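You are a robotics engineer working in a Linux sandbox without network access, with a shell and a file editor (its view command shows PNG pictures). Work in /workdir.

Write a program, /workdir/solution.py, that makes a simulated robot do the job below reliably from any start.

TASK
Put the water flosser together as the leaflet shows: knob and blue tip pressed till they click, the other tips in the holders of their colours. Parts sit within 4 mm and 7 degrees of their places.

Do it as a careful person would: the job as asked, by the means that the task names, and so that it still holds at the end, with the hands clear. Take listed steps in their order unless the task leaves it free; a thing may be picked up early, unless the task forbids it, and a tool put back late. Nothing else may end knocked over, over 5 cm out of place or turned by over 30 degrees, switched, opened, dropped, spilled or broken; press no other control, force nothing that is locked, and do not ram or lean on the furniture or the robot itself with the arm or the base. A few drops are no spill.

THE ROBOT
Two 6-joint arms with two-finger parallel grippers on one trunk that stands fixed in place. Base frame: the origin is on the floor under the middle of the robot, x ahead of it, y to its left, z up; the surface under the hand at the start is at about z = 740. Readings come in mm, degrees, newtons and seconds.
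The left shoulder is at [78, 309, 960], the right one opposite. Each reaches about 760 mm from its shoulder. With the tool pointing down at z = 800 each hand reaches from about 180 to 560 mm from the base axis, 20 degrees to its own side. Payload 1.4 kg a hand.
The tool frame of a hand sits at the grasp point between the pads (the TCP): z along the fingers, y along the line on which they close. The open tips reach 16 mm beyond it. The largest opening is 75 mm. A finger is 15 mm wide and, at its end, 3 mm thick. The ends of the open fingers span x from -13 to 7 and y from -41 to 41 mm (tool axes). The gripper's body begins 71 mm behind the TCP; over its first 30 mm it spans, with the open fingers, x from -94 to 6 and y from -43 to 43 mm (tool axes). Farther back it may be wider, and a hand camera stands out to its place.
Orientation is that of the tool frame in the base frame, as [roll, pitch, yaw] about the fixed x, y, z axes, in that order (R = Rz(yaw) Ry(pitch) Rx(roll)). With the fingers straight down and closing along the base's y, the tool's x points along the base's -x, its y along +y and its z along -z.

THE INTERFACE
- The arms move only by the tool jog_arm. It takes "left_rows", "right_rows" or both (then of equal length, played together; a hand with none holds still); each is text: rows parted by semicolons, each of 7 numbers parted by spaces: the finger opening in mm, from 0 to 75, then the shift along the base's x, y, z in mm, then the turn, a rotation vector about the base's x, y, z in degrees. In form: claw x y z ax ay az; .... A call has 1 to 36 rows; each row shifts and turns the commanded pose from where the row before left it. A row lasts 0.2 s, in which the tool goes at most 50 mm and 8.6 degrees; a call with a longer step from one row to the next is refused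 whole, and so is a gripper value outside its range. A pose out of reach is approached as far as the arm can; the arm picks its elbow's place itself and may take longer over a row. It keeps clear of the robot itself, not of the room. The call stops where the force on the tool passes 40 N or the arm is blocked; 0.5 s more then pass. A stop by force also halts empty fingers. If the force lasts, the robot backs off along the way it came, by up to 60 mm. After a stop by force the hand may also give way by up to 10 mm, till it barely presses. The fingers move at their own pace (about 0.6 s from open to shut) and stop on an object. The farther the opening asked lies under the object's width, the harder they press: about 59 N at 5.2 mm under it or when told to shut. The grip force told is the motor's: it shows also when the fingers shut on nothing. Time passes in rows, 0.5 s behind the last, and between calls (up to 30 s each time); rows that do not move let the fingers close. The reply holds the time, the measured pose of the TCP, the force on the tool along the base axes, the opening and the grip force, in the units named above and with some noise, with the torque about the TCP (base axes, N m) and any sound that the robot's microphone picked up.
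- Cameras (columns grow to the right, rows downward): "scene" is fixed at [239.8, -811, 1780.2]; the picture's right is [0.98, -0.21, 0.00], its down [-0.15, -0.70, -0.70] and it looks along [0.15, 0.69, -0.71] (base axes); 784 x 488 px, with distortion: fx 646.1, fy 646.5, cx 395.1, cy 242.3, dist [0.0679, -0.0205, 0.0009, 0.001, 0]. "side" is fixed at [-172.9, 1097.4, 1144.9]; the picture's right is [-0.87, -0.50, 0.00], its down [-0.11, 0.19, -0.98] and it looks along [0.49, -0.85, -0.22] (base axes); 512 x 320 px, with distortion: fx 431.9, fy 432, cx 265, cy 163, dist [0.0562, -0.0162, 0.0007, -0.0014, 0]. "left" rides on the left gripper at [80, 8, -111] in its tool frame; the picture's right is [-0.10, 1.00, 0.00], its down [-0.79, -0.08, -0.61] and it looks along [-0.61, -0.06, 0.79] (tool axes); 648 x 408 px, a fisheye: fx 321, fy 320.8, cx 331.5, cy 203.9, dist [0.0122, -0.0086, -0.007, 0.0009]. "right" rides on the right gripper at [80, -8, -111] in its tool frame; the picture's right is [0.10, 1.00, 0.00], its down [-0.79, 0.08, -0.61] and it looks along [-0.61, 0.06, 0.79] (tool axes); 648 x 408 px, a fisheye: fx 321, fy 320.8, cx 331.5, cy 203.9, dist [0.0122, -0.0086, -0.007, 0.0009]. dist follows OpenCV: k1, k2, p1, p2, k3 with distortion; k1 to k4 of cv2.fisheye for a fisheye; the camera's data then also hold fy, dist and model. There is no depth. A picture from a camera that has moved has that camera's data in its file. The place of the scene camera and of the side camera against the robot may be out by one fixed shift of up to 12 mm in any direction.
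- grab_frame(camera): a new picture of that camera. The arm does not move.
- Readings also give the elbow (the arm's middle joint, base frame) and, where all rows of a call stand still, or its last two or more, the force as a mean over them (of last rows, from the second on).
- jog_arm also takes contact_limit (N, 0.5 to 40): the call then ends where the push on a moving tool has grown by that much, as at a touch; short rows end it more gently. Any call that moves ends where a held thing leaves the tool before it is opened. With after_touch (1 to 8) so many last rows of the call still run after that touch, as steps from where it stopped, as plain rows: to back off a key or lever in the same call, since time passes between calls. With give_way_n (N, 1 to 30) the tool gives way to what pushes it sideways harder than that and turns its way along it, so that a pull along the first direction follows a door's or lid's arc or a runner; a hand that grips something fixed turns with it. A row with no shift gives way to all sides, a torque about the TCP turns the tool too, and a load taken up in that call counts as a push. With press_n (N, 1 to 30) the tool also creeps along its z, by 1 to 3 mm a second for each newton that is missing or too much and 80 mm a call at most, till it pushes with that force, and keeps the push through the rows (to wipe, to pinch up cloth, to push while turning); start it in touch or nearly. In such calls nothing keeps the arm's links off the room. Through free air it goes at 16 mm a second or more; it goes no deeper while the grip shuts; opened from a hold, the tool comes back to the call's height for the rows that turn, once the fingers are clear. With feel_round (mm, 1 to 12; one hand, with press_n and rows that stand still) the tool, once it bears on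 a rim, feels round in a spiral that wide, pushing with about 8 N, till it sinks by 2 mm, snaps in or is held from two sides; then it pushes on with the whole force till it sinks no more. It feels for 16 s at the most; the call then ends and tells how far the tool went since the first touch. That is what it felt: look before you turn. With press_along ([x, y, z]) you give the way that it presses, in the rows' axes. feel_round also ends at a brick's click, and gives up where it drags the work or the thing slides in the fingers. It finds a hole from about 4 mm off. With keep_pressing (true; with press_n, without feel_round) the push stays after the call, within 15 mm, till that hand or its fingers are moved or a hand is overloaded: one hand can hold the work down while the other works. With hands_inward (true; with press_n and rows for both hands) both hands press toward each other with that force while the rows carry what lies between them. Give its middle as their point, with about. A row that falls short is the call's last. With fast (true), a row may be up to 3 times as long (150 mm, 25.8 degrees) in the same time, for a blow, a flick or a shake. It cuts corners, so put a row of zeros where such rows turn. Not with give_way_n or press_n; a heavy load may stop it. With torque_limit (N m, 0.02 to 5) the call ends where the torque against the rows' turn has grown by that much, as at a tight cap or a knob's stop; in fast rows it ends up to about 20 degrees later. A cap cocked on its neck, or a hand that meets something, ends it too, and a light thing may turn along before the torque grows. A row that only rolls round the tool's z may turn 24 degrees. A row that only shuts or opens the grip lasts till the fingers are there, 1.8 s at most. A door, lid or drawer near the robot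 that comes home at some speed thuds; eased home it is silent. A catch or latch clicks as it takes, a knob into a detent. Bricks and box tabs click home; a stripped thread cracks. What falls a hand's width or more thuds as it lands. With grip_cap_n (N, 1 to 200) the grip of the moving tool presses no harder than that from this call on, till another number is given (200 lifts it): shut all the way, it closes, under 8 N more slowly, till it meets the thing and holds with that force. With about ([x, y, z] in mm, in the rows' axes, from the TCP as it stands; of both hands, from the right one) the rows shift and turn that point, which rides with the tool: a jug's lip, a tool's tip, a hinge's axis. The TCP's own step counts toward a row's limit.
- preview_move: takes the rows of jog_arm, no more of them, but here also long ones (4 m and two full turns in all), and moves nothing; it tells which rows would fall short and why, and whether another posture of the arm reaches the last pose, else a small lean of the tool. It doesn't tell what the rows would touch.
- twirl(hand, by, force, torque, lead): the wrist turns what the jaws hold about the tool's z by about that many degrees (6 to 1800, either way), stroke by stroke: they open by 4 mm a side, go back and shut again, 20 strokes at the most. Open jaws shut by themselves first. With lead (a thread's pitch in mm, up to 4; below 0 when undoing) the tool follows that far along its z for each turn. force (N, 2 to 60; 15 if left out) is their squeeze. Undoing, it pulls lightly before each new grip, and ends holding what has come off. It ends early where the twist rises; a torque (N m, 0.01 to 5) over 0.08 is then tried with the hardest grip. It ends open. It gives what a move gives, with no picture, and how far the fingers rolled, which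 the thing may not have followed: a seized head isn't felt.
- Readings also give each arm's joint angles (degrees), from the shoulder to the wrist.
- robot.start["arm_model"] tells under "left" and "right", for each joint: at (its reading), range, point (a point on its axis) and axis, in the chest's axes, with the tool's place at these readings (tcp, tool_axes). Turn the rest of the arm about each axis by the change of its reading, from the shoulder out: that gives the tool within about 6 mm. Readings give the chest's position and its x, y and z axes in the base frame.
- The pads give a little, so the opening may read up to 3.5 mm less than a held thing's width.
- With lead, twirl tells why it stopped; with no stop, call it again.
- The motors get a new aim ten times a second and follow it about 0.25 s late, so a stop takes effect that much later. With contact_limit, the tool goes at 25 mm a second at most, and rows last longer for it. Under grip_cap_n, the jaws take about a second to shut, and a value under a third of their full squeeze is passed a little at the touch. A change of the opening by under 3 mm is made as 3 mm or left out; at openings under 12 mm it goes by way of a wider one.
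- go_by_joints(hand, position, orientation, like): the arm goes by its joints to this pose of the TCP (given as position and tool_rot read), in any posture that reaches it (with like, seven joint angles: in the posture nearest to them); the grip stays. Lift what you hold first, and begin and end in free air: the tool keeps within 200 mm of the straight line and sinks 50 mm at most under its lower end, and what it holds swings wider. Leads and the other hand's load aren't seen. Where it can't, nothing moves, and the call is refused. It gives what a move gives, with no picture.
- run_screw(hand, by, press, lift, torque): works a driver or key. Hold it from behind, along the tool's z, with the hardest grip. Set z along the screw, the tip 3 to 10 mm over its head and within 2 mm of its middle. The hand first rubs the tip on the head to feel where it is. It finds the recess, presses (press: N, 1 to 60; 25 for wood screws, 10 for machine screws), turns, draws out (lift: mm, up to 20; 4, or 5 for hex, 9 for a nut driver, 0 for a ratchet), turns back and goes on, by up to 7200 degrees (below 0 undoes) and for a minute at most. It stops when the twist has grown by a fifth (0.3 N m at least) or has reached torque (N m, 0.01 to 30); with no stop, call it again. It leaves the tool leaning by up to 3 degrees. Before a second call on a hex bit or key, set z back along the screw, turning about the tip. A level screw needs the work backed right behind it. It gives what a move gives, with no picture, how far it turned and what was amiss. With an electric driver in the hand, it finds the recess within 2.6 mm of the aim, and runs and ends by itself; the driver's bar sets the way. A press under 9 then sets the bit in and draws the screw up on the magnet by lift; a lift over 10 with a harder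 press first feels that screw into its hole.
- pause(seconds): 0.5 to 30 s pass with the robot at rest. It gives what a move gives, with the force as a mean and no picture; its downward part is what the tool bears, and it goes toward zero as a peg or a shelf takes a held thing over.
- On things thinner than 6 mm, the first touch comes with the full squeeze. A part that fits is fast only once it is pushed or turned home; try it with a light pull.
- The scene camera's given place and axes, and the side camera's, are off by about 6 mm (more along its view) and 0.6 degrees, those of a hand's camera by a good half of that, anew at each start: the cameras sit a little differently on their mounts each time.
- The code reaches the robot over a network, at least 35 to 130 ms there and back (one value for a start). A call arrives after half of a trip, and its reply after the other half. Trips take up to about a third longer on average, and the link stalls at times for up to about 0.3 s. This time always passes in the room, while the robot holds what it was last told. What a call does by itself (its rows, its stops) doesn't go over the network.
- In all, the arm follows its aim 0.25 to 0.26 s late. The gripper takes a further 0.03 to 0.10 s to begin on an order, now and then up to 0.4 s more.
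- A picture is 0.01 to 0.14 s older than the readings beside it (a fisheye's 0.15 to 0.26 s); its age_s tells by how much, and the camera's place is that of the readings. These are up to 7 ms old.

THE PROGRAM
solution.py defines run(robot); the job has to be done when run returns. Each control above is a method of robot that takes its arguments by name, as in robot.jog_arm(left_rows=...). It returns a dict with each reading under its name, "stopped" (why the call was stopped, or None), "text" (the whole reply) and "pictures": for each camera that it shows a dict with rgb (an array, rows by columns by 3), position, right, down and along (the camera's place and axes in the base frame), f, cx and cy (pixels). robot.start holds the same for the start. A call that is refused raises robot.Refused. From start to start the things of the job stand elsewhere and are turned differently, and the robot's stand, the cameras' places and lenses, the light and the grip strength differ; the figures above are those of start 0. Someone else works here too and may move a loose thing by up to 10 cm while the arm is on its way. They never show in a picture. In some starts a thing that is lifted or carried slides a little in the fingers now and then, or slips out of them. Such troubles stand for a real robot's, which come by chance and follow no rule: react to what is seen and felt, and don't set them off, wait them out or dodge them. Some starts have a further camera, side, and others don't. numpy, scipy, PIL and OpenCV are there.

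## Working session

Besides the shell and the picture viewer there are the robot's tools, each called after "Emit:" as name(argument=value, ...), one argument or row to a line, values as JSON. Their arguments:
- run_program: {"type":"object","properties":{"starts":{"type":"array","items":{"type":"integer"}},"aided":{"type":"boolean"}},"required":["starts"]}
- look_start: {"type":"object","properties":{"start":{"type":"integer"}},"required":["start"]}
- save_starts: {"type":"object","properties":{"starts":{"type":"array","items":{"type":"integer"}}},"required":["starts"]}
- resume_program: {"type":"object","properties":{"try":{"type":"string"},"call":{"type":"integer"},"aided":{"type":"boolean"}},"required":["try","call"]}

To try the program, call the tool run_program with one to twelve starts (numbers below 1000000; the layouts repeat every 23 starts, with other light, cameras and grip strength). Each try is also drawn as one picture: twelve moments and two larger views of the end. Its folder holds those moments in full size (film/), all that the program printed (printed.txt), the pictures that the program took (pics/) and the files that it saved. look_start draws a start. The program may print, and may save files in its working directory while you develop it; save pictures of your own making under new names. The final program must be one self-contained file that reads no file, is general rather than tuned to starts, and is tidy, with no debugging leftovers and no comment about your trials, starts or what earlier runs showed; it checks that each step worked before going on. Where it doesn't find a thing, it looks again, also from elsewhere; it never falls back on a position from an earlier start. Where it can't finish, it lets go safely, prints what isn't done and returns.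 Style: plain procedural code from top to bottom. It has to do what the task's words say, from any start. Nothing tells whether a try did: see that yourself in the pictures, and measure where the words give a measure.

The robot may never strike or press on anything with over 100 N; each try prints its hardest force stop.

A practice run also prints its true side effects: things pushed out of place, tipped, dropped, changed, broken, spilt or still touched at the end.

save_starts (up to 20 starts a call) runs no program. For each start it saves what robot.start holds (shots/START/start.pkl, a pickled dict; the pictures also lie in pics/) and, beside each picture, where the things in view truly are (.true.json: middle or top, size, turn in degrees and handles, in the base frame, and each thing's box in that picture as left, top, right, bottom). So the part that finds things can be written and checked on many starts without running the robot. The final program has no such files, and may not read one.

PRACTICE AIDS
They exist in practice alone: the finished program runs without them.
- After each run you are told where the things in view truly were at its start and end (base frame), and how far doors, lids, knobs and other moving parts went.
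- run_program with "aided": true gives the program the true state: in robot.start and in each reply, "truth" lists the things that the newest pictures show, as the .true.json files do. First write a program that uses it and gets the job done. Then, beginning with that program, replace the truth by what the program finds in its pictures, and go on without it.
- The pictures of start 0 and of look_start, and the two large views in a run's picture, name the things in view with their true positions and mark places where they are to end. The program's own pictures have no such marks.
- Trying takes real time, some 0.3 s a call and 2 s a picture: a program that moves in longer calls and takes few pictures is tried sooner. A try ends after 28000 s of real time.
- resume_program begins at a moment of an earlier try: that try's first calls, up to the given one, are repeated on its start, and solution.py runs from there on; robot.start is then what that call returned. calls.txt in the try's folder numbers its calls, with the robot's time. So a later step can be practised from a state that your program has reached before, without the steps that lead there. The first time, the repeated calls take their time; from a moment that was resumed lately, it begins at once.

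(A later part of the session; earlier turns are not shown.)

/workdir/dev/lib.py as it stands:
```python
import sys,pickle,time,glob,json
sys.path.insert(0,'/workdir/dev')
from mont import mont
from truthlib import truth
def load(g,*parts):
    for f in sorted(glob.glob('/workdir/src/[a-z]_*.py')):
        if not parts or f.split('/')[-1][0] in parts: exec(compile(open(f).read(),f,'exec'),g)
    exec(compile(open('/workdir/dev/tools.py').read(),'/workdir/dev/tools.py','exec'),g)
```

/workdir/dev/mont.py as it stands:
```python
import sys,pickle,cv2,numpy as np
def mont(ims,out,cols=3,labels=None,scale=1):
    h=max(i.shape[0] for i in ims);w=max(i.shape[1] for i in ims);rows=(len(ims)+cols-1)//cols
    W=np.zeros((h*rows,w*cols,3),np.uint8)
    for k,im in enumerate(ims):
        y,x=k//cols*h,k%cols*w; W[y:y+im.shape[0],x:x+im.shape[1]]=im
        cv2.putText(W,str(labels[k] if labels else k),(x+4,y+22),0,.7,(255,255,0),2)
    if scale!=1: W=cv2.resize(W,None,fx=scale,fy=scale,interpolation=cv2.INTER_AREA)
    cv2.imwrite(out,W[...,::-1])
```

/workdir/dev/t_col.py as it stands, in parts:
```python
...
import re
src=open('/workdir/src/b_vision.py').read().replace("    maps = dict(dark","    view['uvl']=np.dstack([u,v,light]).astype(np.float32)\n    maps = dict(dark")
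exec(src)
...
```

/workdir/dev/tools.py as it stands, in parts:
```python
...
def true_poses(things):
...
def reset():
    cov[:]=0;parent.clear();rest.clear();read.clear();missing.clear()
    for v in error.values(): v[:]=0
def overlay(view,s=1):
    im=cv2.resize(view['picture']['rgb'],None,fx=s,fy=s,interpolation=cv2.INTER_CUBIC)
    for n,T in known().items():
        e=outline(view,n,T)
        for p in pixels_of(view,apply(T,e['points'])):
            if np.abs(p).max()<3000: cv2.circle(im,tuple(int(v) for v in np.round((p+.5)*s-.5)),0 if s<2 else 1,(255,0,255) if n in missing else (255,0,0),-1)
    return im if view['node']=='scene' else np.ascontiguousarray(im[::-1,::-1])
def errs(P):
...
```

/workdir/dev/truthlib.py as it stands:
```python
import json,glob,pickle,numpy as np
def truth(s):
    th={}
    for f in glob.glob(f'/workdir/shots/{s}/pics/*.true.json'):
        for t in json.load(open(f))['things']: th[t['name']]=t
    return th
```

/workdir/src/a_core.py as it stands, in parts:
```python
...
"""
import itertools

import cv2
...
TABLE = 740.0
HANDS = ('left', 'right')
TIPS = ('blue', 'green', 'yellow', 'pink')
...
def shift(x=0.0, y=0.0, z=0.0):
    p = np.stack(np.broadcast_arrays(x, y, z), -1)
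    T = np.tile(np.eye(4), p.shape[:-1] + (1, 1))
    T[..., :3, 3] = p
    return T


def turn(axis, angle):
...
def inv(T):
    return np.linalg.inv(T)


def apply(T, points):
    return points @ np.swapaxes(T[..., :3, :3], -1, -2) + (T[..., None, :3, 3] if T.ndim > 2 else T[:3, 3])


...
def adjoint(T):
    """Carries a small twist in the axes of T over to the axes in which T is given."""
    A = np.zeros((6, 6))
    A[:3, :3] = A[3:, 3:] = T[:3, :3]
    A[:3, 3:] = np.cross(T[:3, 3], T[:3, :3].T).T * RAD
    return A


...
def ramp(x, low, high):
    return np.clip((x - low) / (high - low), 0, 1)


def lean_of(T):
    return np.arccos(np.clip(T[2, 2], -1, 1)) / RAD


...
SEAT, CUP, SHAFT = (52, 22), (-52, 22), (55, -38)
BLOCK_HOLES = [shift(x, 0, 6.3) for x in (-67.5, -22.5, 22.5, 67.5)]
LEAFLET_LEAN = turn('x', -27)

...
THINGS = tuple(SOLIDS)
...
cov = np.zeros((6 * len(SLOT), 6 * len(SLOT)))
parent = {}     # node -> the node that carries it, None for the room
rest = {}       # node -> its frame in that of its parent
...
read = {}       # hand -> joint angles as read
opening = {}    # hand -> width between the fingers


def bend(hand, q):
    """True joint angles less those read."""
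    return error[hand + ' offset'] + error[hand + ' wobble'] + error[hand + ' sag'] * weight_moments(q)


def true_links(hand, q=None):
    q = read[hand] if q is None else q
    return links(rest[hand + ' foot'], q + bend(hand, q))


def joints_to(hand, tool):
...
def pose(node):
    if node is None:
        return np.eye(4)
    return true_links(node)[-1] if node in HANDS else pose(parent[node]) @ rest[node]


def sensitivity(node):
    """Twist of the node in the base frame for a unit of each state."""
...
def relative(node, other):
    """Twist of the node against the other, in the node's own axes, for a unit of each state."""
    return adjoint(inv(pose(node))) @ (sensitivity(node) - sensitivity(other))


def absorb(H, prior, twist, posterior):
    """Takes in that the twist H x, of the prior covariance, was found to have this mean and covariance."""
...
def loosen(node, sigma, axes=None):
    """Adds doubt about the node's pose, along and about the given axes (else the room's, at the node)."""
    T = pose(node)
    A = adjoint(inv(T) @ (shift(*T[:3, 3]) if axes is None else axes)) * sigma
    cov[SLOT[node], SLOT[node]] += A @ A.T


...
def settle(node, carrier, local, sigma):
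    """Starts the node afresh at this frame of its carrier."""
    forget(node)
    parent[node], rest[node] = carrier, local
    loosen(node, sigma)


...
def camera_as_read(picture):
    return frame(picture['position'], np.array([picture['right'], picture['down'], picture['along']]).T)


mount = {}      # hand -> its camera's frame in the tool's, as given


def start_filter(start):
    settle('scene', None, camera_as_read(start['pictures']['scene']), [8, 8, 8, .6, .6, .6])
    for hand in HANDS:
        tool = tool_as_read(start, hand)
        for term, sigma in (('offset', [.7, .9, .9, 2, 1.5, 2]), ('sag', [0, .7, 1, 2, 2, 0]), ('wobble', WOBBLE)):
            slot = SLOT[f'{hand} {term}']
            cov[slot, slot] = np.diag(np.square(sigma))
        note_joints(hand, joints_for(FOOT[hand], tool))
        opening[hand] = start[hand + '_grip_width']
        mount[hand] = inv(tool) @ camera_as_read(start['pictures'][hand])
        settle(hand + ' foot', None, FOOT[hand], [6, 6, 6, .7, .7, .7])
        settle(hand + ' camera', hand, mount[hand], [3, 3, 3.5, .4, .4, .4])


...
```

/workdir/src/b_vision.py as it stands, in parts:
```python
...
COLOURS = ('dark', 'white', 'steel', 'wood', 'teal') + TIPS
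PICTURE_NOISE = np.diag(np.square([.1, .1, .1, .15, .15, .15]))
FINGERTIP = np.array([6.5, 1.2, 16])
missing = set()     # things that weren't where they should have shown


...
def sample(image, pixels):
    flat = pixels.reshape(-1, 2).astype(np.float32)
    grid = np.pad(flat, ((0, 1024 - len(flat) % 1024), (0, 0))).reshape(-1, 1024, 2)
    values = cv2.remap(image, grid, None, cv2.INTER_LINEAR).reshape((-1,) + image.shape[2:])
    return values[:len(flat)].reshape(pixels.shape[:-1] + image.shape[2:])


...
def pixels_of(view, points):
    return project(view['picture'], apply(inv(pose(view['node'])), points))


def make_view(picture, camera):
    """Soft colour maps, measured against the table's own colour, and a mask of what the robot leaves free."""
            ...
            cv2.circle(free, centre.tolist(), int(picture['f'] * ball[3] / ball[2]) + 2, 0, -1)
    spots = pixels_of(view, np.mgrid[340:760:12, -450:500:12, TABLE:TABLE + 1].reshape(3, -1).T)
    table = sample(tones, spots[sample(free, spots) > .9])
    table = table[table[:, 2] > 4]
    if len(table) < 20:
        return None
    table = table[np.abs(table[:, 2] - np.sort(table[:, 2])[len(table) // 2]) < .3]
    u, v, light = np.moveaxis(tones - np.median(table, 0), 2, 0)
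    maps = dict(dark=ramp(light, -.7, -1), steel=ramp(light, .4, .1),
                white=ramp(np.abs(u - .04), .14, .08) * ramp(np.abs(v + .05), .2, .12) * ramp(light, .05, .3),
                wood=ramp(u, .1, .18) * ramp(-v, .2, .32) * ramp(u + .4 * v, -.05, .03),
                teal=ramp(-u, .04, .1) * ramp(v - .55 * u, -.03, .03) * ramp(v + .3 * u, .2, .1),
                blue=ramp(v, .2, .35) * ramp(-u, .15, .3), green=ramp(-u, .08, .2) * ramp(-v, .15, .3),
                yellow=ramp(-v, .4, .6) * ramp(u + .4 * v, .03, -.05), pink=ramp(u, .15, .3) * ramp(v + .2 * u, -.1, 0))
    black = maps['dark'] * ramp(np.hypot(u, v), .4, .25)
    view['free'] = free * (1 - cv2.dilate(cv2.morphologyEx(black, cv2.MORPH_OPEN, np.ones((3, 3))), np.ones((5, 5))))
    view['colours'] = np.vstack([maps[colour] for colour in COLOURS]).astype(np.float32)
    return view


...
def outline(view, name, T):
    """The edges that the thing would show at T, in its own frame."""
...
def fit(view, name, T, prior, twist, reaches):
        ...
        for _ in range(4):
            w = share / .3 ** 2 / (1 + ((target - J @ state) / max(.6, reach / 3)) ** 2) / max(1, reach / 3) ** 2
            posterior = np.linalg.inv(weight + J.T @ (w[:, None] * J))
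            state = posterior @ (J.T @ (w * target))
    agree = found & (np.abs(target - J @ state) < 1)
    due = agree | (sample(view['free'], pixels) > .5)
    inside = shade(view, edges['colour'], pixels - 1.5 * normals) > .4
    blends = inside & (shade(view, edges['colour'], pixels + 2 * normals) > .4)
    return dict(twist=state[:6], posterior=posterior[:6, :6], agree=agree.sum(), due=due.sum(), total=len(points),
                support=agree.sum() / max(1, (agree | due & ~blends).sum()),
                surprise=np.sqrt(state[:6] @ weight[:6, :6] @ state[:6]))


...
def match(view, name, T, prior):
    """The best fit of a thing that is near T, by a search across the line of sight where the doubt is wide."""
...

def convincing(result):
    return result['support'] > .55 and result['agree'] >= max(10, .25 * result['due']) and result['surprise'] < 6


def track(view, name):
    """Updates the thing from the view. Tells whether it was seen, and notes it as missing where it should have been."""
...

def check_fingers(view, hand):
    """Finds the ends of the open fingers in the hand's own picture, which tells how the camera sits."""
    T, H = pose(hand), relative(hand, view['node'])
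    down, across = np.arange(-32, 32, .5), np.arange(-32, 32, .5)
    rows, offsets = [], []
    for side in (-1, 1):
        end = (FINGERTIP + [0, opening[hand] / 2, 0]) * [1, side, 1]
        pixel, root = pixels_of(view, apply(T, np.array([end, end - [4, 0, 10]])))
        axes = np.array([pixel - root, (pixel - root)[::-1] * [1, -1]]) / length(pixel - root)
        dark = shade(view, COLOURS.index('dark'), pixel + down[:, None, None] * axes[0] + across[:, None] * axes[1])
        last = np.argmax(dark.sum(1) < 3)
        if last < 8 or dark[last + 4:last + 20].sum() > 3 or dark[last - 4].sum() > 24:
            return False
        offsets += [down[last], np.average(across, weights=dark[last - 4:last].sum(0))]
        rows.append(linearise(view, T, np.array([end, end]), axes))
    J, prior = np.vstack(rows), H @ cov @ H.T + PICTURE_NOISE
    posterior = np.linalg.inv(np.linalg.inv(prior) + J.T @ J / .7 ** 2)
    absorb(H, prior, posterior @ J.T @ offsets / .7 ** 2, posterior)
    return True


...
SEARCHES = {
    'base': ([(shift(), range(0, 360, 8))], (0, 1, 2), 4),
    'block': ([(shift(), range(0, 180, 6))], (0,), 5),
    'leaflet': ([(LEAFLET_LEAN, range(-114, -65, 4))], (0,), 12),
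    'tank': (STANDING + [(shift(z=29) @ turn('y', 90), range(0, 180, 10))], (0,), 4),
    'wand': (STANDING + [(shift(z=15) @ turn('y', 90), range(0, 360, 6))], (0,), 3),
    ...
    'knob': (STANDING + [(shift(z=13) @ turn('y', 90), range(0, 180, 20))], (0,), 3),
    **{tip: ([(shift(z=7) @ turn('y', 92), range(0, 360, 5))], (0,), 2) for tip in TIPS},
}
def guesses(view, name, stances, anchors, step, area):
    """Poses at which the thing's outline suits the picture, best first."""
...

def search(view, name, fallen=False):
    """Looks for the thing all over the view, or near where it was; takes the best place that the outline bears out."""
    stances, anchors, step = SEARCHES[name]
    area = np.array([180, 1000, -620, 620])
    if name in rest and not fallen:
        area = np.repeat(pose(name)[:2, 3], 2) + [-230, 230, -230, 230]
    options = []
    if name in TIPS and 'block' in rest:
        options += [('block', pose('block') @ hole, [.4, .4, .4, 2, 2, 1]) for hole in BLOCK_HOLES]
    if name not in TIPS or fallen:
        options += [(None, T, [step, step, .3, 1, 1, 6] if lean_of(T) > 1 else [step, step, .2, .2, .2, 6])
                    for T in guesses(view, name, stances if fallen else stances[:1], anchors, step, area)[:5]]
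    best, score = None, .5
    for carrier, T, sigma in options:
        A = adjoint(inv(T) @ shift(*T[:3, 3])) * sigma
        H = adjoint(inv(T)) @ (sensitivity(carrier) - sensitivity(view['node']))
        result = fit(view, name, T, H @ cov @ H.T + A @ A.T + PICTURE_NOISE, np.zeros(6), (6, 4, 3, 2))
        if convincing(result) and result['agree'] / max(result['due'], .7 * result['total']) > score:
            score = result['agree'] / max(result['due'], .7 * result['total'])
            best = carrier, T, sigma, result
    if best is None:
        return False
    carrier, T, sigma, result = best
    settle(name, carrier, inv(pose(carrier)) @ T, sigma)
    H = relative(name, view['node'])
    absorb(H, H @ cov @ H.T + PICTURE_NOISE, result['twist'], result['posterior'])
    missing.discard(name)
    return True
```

View /tmp/a.png

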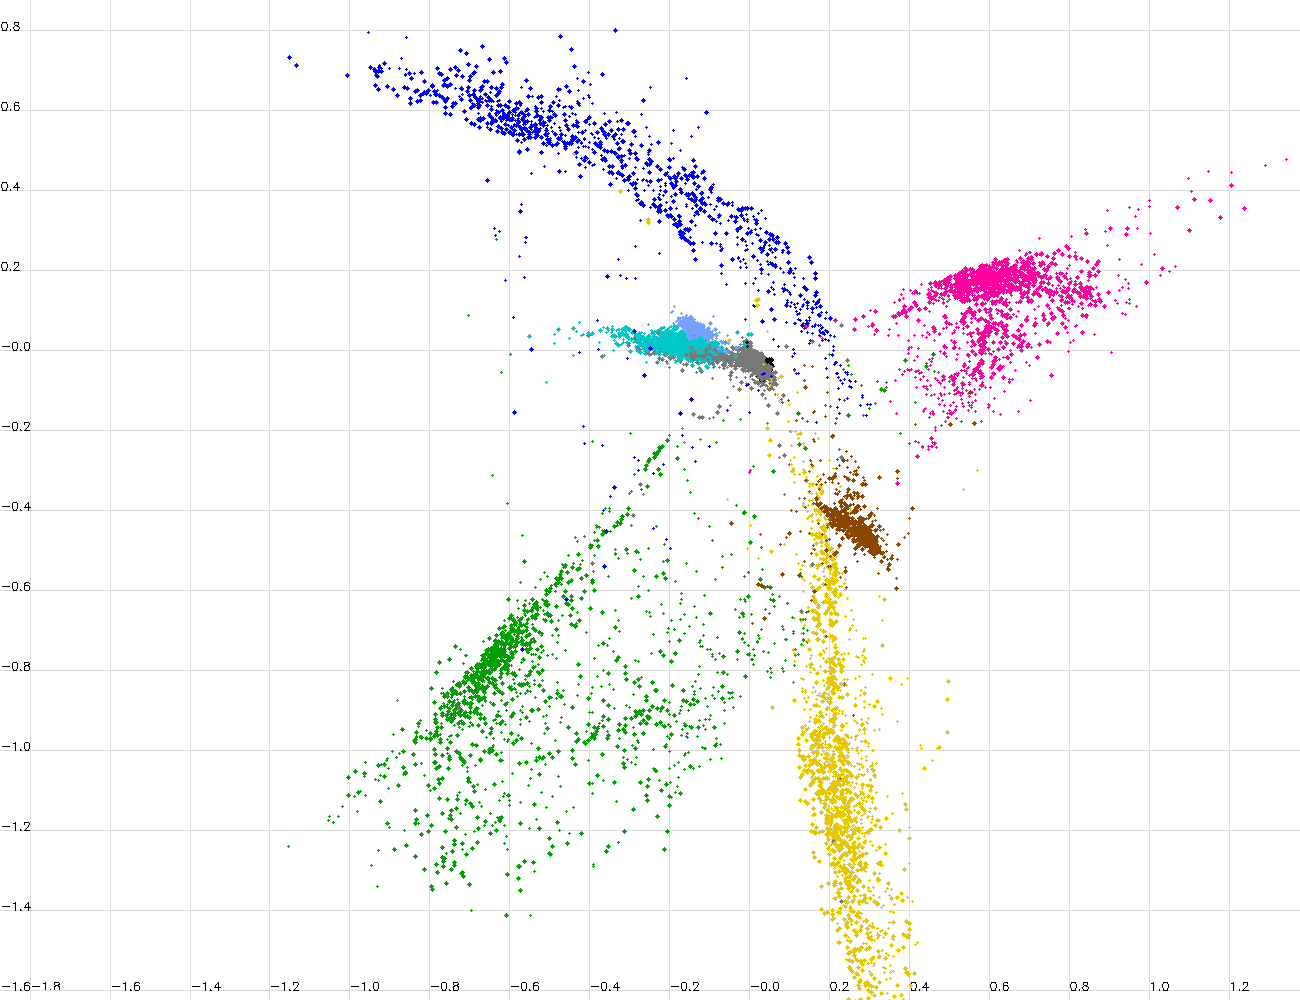

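View /tmp/b.png

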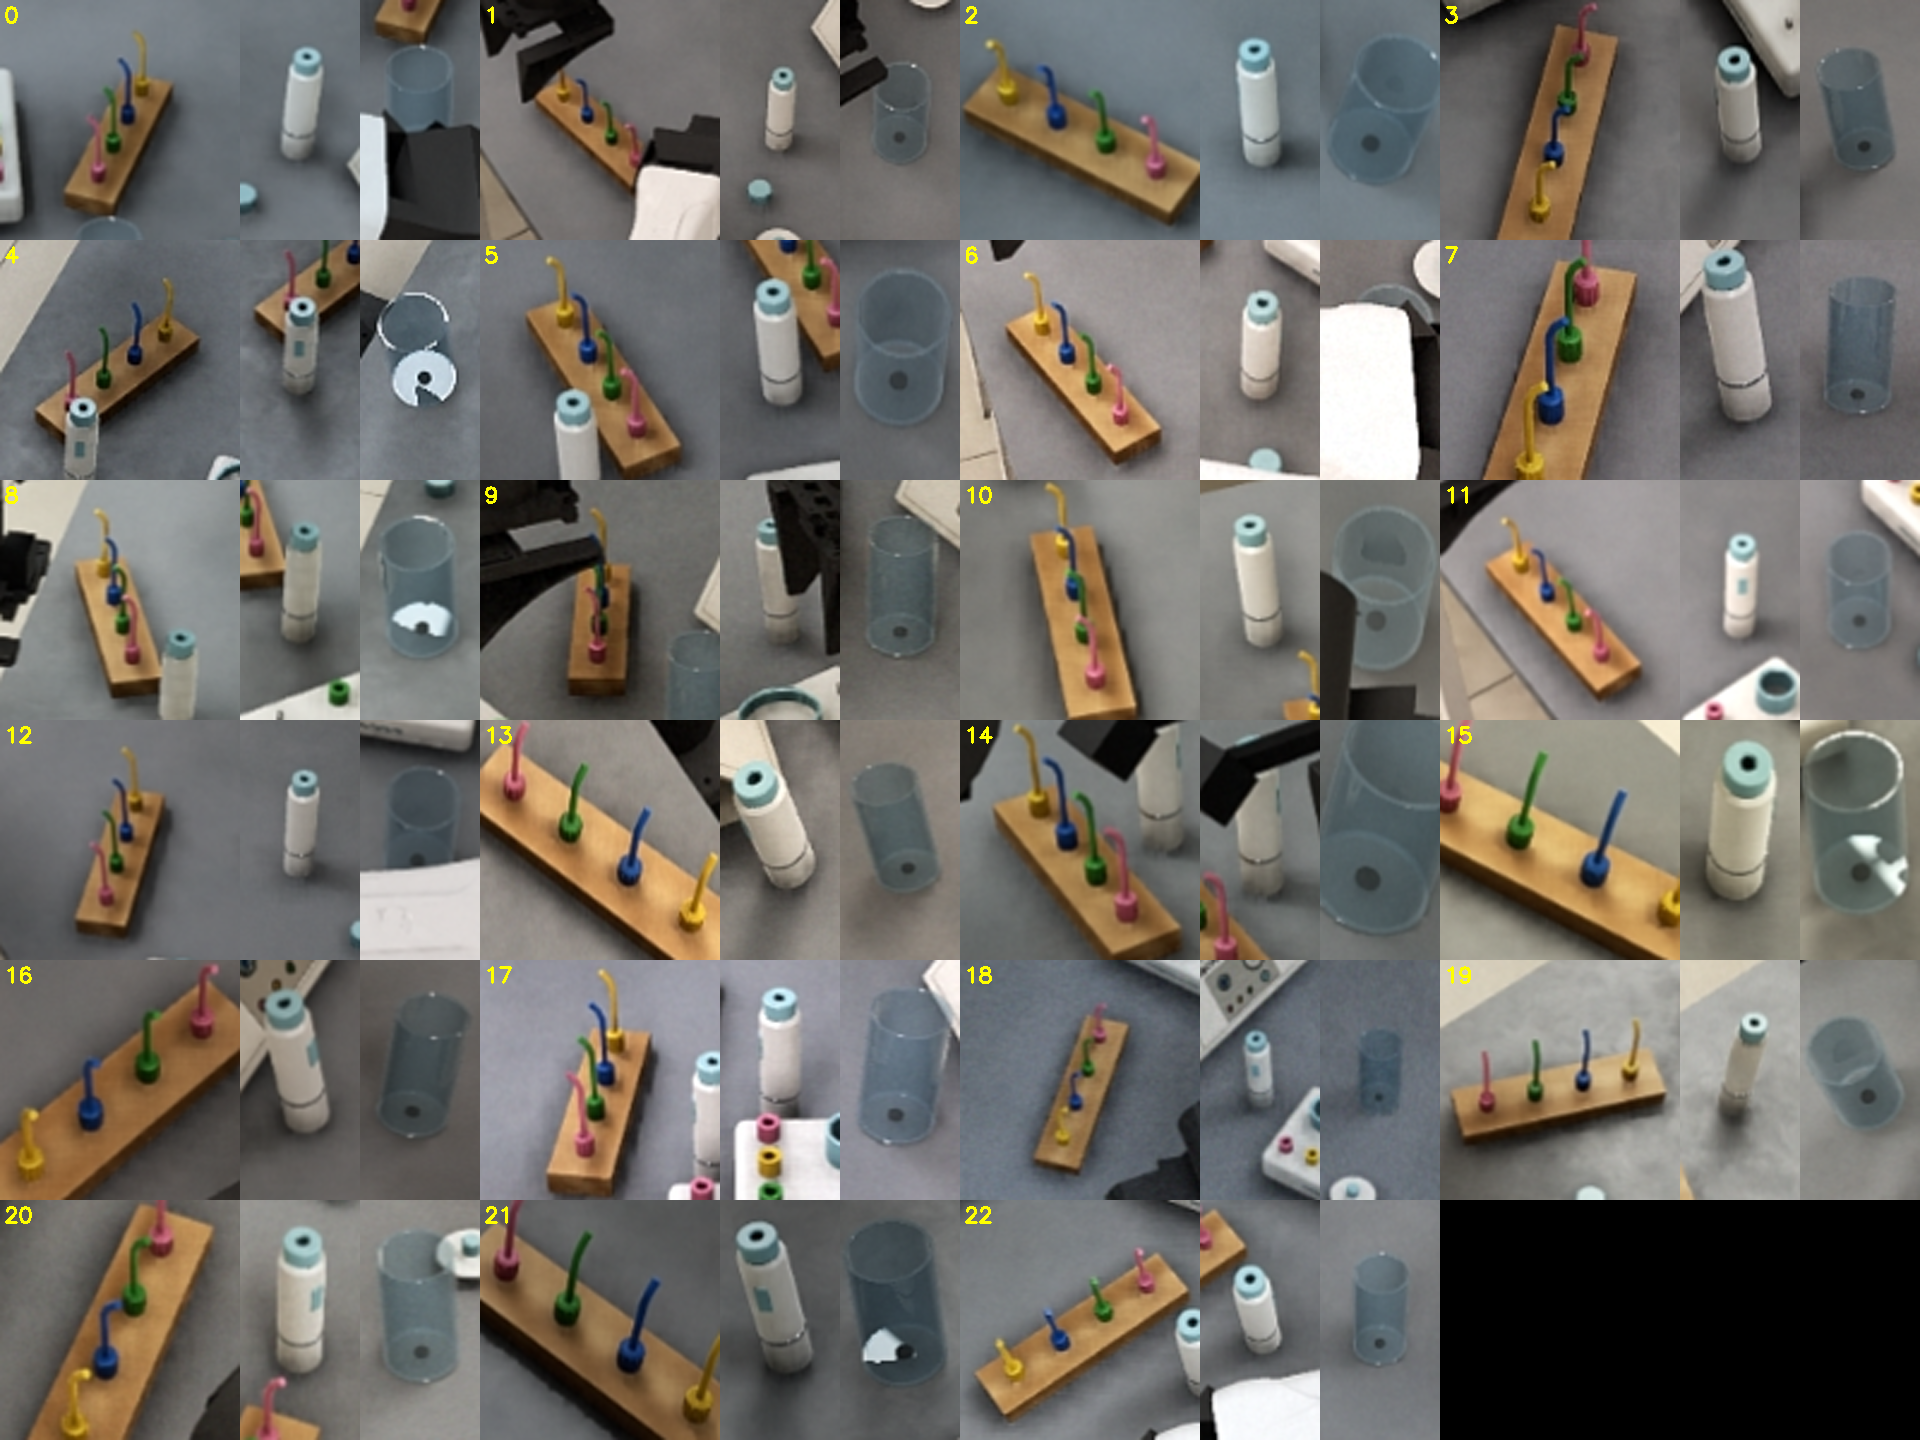

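```bash
cd /workdir/src; python - <<'E'
s=open('b_vision.py').read()
a=s.index("    maps = dict(dark="); b=s.index("    black = maps")
s=s[:a]+'''    grey = ramp(np.abs(u - .04), .14, .08) * ramp(np.abs(v + .05), .2, .12)
    maps = dict(dark=ramp(light, -.7, -1), steel=ramp(light, .4, .1),
                white=grey * np.clip(2.5 * light + 6 * (u - v), 0, 2),
                wood=ramp(u, .1, .18) * ramp(-v, .2, .32) * ramp(u + .4 * v, -.08, 0),
                teal=ramp(-u, .04, .1) * ramp(v - .55 * u, -.03, .03) * ramp(v + .3 * u, .2, .1),
                blue=ramp(v - .2 * u, .15, .3) * ramp(u, .25, .1) * ramp(light, -.1, -.3),
                green=ramp(-v, .15, .3) * ramp(u + .1 * v, -.03, -.15),
                yellow=ramp(-v, .4, .6) * ramp(u, .03, .12) * ramp(u + .4 * v, .03, -.05),
                pink=ramp(u, .15, .3) * ramp(v + .3 * u, -.1, 0))
'''+s[b:]
s=s.replace("""    return dict(twist=state[:6], posterior=posterior[:6, :6], agree=agree.sum(), due=due.sum(), total=len(points),
                support=agree.sum() / max(1, (agree | due & ~blends).sum()),
""","""    against = (due & ~agree & ~blends) * np.where(edges['colour'] == COLOURS.index('white'), .35, 1)
    return dict(twist=state[:6], posterior=posterior[:6, :6], agree=agree.sum(), due=due.sum(), total=len(points),
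                support=agree.sum() / max(1, agree.sum() + against.sum()),
""")
a=s.index("def convincing"); b=s.index("def check_fingers")
s=s[:a]+'''def track(view, name, lenient=True):
    """Updates the thing from the view. Gives the share of its outline seen, or -1 where it should show and doesn't."""
    T = pose(name)
    edges = outline(view, name, T)
    if (sample(view['free'], pixels_of(view, apply(T, edges['points']))) > .5).sum() < 12:
        return 0
    H = relative(name, view['node'])
    pushed = [8, 8, .3, .3, .3, 6] if parent[name] is None else [3, 3, 5, 4, 4, 4]
    for slack in [np.zeros(6), pushed][:1 + lenient]:
        A = adjoint(inv(T) @ shift(*T[:3, 3])) * slack
        prior = H @ cov @ H.T + A @ A.T + PICTURE_NOISE
        result = match(view, name, T, prior)
        if result['support'] > .6 and result['agree'] >= max(10, .25 * result['due']) and result['surprise'] < 6:
            loosen(name, slack)
            absorb(H, prior, result['twist'], result['posterior'])
            missing.discard(name)
            return result['agree'] / max(result['due'], .7 * result['total'])
    if result['due'] > max(16, .6 * result['total']) and result['support'] < .4:
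        missing.add(name)
        return -1
    return 0


'''+s[b:]
s=s.replace("""    **{tip: ([(shift(z=7) @ turn('y', 92), range(0, 360, 5))], (0,), 2) for tip in TIPS},""",
"""    **{tip: ([(shift(z=6.3), [0]), (shift(z=7) @ turn('y', 92), range(0, 360, 5))], (0,), 2) for tip in TIPS},""")
a=s.index("def search")
s=s[:a]+'''def try_place(views, name, T, sigma):
    """Supposes the thing at T and tells how far the views bear that out; nothing unless the first one does."""
    settle(name, None, T, sigma)
    score = track(views[0], name, False)
    if score < .35:
        return 0
    return score + sum(max(-.6, track(view, name, False)) for view in views[1:])


def search(views, name, fallen=False):
    """Looks for the thing all over the views, or near where it was, and takes the place that they bear out best."""
    stances, anchors, step = SEARCHES[name]
    area = np.array([180, 1000, -620, 620])
    if name in rest and not fallen:
        area = np.repeat(pose(name)[:2, 3], 2) + [-230, 230, -230, 230]
    before = best = copy.deepcopy(FILTER)
    top = .45
    for view in views:
        H = adjoint(inv(shift(500, 0, TABLE))) @ sensitivity(view['node'])
        far = step + np.sqrt(np.trace((H @ cov @ H.T)[:3, :3]))
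        for T in guesses(view, name, stances if fallen else stances[:1], anchors, step, area)[:4]:
            lean = .2 if name not in TIPS and lean_of(T) < 1 else 1.5
            score = try_place([view] + [v for v in views if v is not view], name, T, [far, far, .3, lean, lean, 6])
            if score > top:
                top, best = score, copy.deepcopy(FILTER)
            restore(before)
    restore(best)
    if best is not before:
        missing.discard(name)
    return best is not before
'''
s=s.replace("missing = set()     # things that weren't where they should have shown\n","")
open('b_vision.py','w').write(s)
s=open('a_core.py').read()
s=s.replace("import itertools\n","import copy\nimport itertools\n")
s=s.replace("BLOCK_HOLES = [shift(x, 0, 6.3) for x in (-67.5, -22.5, 22.5, 67.5)]\n","")
s=s.replace("""opening = {}    # hand -> width between the fingers
""","""opening = {}    # hand -> width between the fingers
mount = {}      # hand -> its camera's frame in the tool's, as given
missing = set()     # things that weren't where they should have shown
FILTER = (cov, parent, rest, error, missing)


def restore(saved):
    saved = copy.deepcopy(saved)
    cov[:] = saved[0]
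    for live, old in zip(FILTER[1:], saved[1:]):
        live.clear()
        live.update(old)
""")
s=s.replace("""mount = {}      # hand -> its camera's frame in the tool's, as given


def start_filter""","def start_filter")
s=s.replace("mount = {}      # hand -> its camera's frame in the tool's, as given\n","").replace("""        mount[hand] = inv(tool) @ camera_as_read(start['pictures'][hand])
""","").replace("hand, mount[hand], [3, 3, 3.5, .4, .4, .4])","hand, inv(tool) @ camera_as_read(start['pictures'][hand]), [3, 3, 3.5, .4, .4, .4])")
open('a_core.py','w').write(s)
E
cat > ../dev/t_det.py <<'E'
from lib import *
load(globals(),'a','b')
ims=[];MT=[]
for s in [int(a) for a in sys.argv[1:]] or range(23):
    reset(); d=pickle.load(open(f'/workdir/shots/{s}/start.pkl','rb')); start_filter(d); t=time.time()
    V=[make_view(d['pictures'][c],c) for c in ('scene','left','right')]
    f=[]
    for v,h in zip(V[1:],HANDS):
        m=rest[h+' camera']; f.append(v and check_fingers(v,h))
        if f[-1]: MT.append(rest[h+' camera'][:3,3]-m[:3,3])
    V=[v for v in V if v]
    for n in THINGS: search(V,n)
    print(s,'%.1fs'%(time.time()-t),f,errs(true_poses(truth(s).values())),flush=True); ims+=[overlay(v) for v in V]
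print(np.mean(MT,0),np.std(MT,0),len(MT))
for k in range(0,len(ims),12): mont(ims[k:k+12],'/tmp/a%d.png'%(k//12),cols=3,scale=.85)
E
cd ../dev; python t_det.py
```

```text
0 8.7s [True, True] base:12/0 block:14/0 tank:13 wand:14 lid:17 knob:14 blue:14 green:14 yellow:14 pink:13
1 6.0s [False, True] base:6/0 block:6/0 tank:5 wand:5 lid:7 knob:7 blue:5 green:6 yellow:6 pink:6
2 8.3s [True, True] base:6/0 block:10/1 tank:5 wand:13 lid:7 knob:17 blue:11 green:10 yellow:12 pink:9
3 10.6s [False, True] base:11/0 block:11/0 tank:13 wand:10 lid:13 knob:13 blue:NONE green:11 yellow:10 pink:11
4 11.8s [True, False] base:7/1 block:6/1 tank:NONE wand:6 lid:10 knob:9 blue:5 green:5 yellow:5 pink:5
5 8.8s [True, True] base:8/1 block:6/1 tank:8 wand:8 lid:11 knob:10 blue:7 green:8 yellow:7 pink:7
6 8.8s [True, True] base:13/-1 block:17/-1 tank:8 wand:13 lid:9 knob:9 blue:17 green:17 yellow:18 pink:15
7 6.3s [True, True] base:16/0 block:11/1 tank:22!! wand:6 lid:16 knob:15 blue:11 green:12 yellow:10 pink:13
8 7.9s [True, True] base:10/-1 block:4/-2 tank:10 wand:7 lid:14 knob:7 blue:5 green:5 yellow:3 pink:6
9 13.6s [False, False] base:11/-1 block:13/-1 tank:11 wand:13 lid:8 knob:7 blue:14 green:NONE yellow:14 pink:13
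10 8.4s [True, True] base:5/-1 block:4/0 tank:7 wand:4 lid:7 knob:6 blue:NONE green:5 yellow:NONE pink:4
11 7.0s [False, True] base:6/-1 block:8/-0 tank:6 wand:8 lid:5 knob:5 blue:8 green:8 yellow:NONE pink:8
12 8.8s [True, True] base:17/-0 block:17/0 tank:NONE wand:17 lid:20 knob:19 blue:16 green:16 yellow:16 pink:16
13 9.5s [True, True] base:10/-0 block:7/-0 leaflet:9/-0 tank:14 wand:9 lid:14 knob:12 blue:7 green:8 yellow:7 pink:8
14 11.4s [False, True] base:11/-2 block:6/-1 tank:16 wand:6 lid:15 knob:14 blue:6 green:7 yellow:6 pink:8
15 9.0s [True, True] base:9/-1 block:3/-1 tank:7 wand:5 lid:7 knob:7 blue:4 green:4 yellow:3 pink:4
16 7.8s [True, True] base:9/0 block:6/1 tank:11 wand:5 lid:8 knob:8 blue:5 green:6 yellow:5 pink:6
17 7.9s [True, True] base:7/-1 block:3/-0 tank:10 wand:11 lid:7 knob:7 blue:NONE green:11 yellow:NONE pink:8
18 6.4s [True, True] base:14/0 block:12/1 tank:14 wand:14 lid:14 knob:15 blue:11 green:12 yellow:11 pink:12
19 8.1s [False, True] base:9/-0 block:7/-0 tank:10 wand:5 lid:9 knob:6 blue:7 green:7 yellow:6 pink:7
20 8.9s [True, True] base:16/-1 block:13/-2 tank:11 wand:12 lid:11 knob:10 blue:12 green:11 yellow:13 pink:11
21 8.6s [True, True] base:11/-0 block:10/-0 tank:12 wand:12 lid:11 knob:12 blue:10 green:10 yellow:10 pink:10
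22 7.7s [True, True] base:4/-0 block:4/0 tank:7 wand:4 lid:4 knob:4 blue:4 green:3 yellow:4 pink:4
[0.1  0.5  0.41] [3.19 2.1  3.83] 38
```

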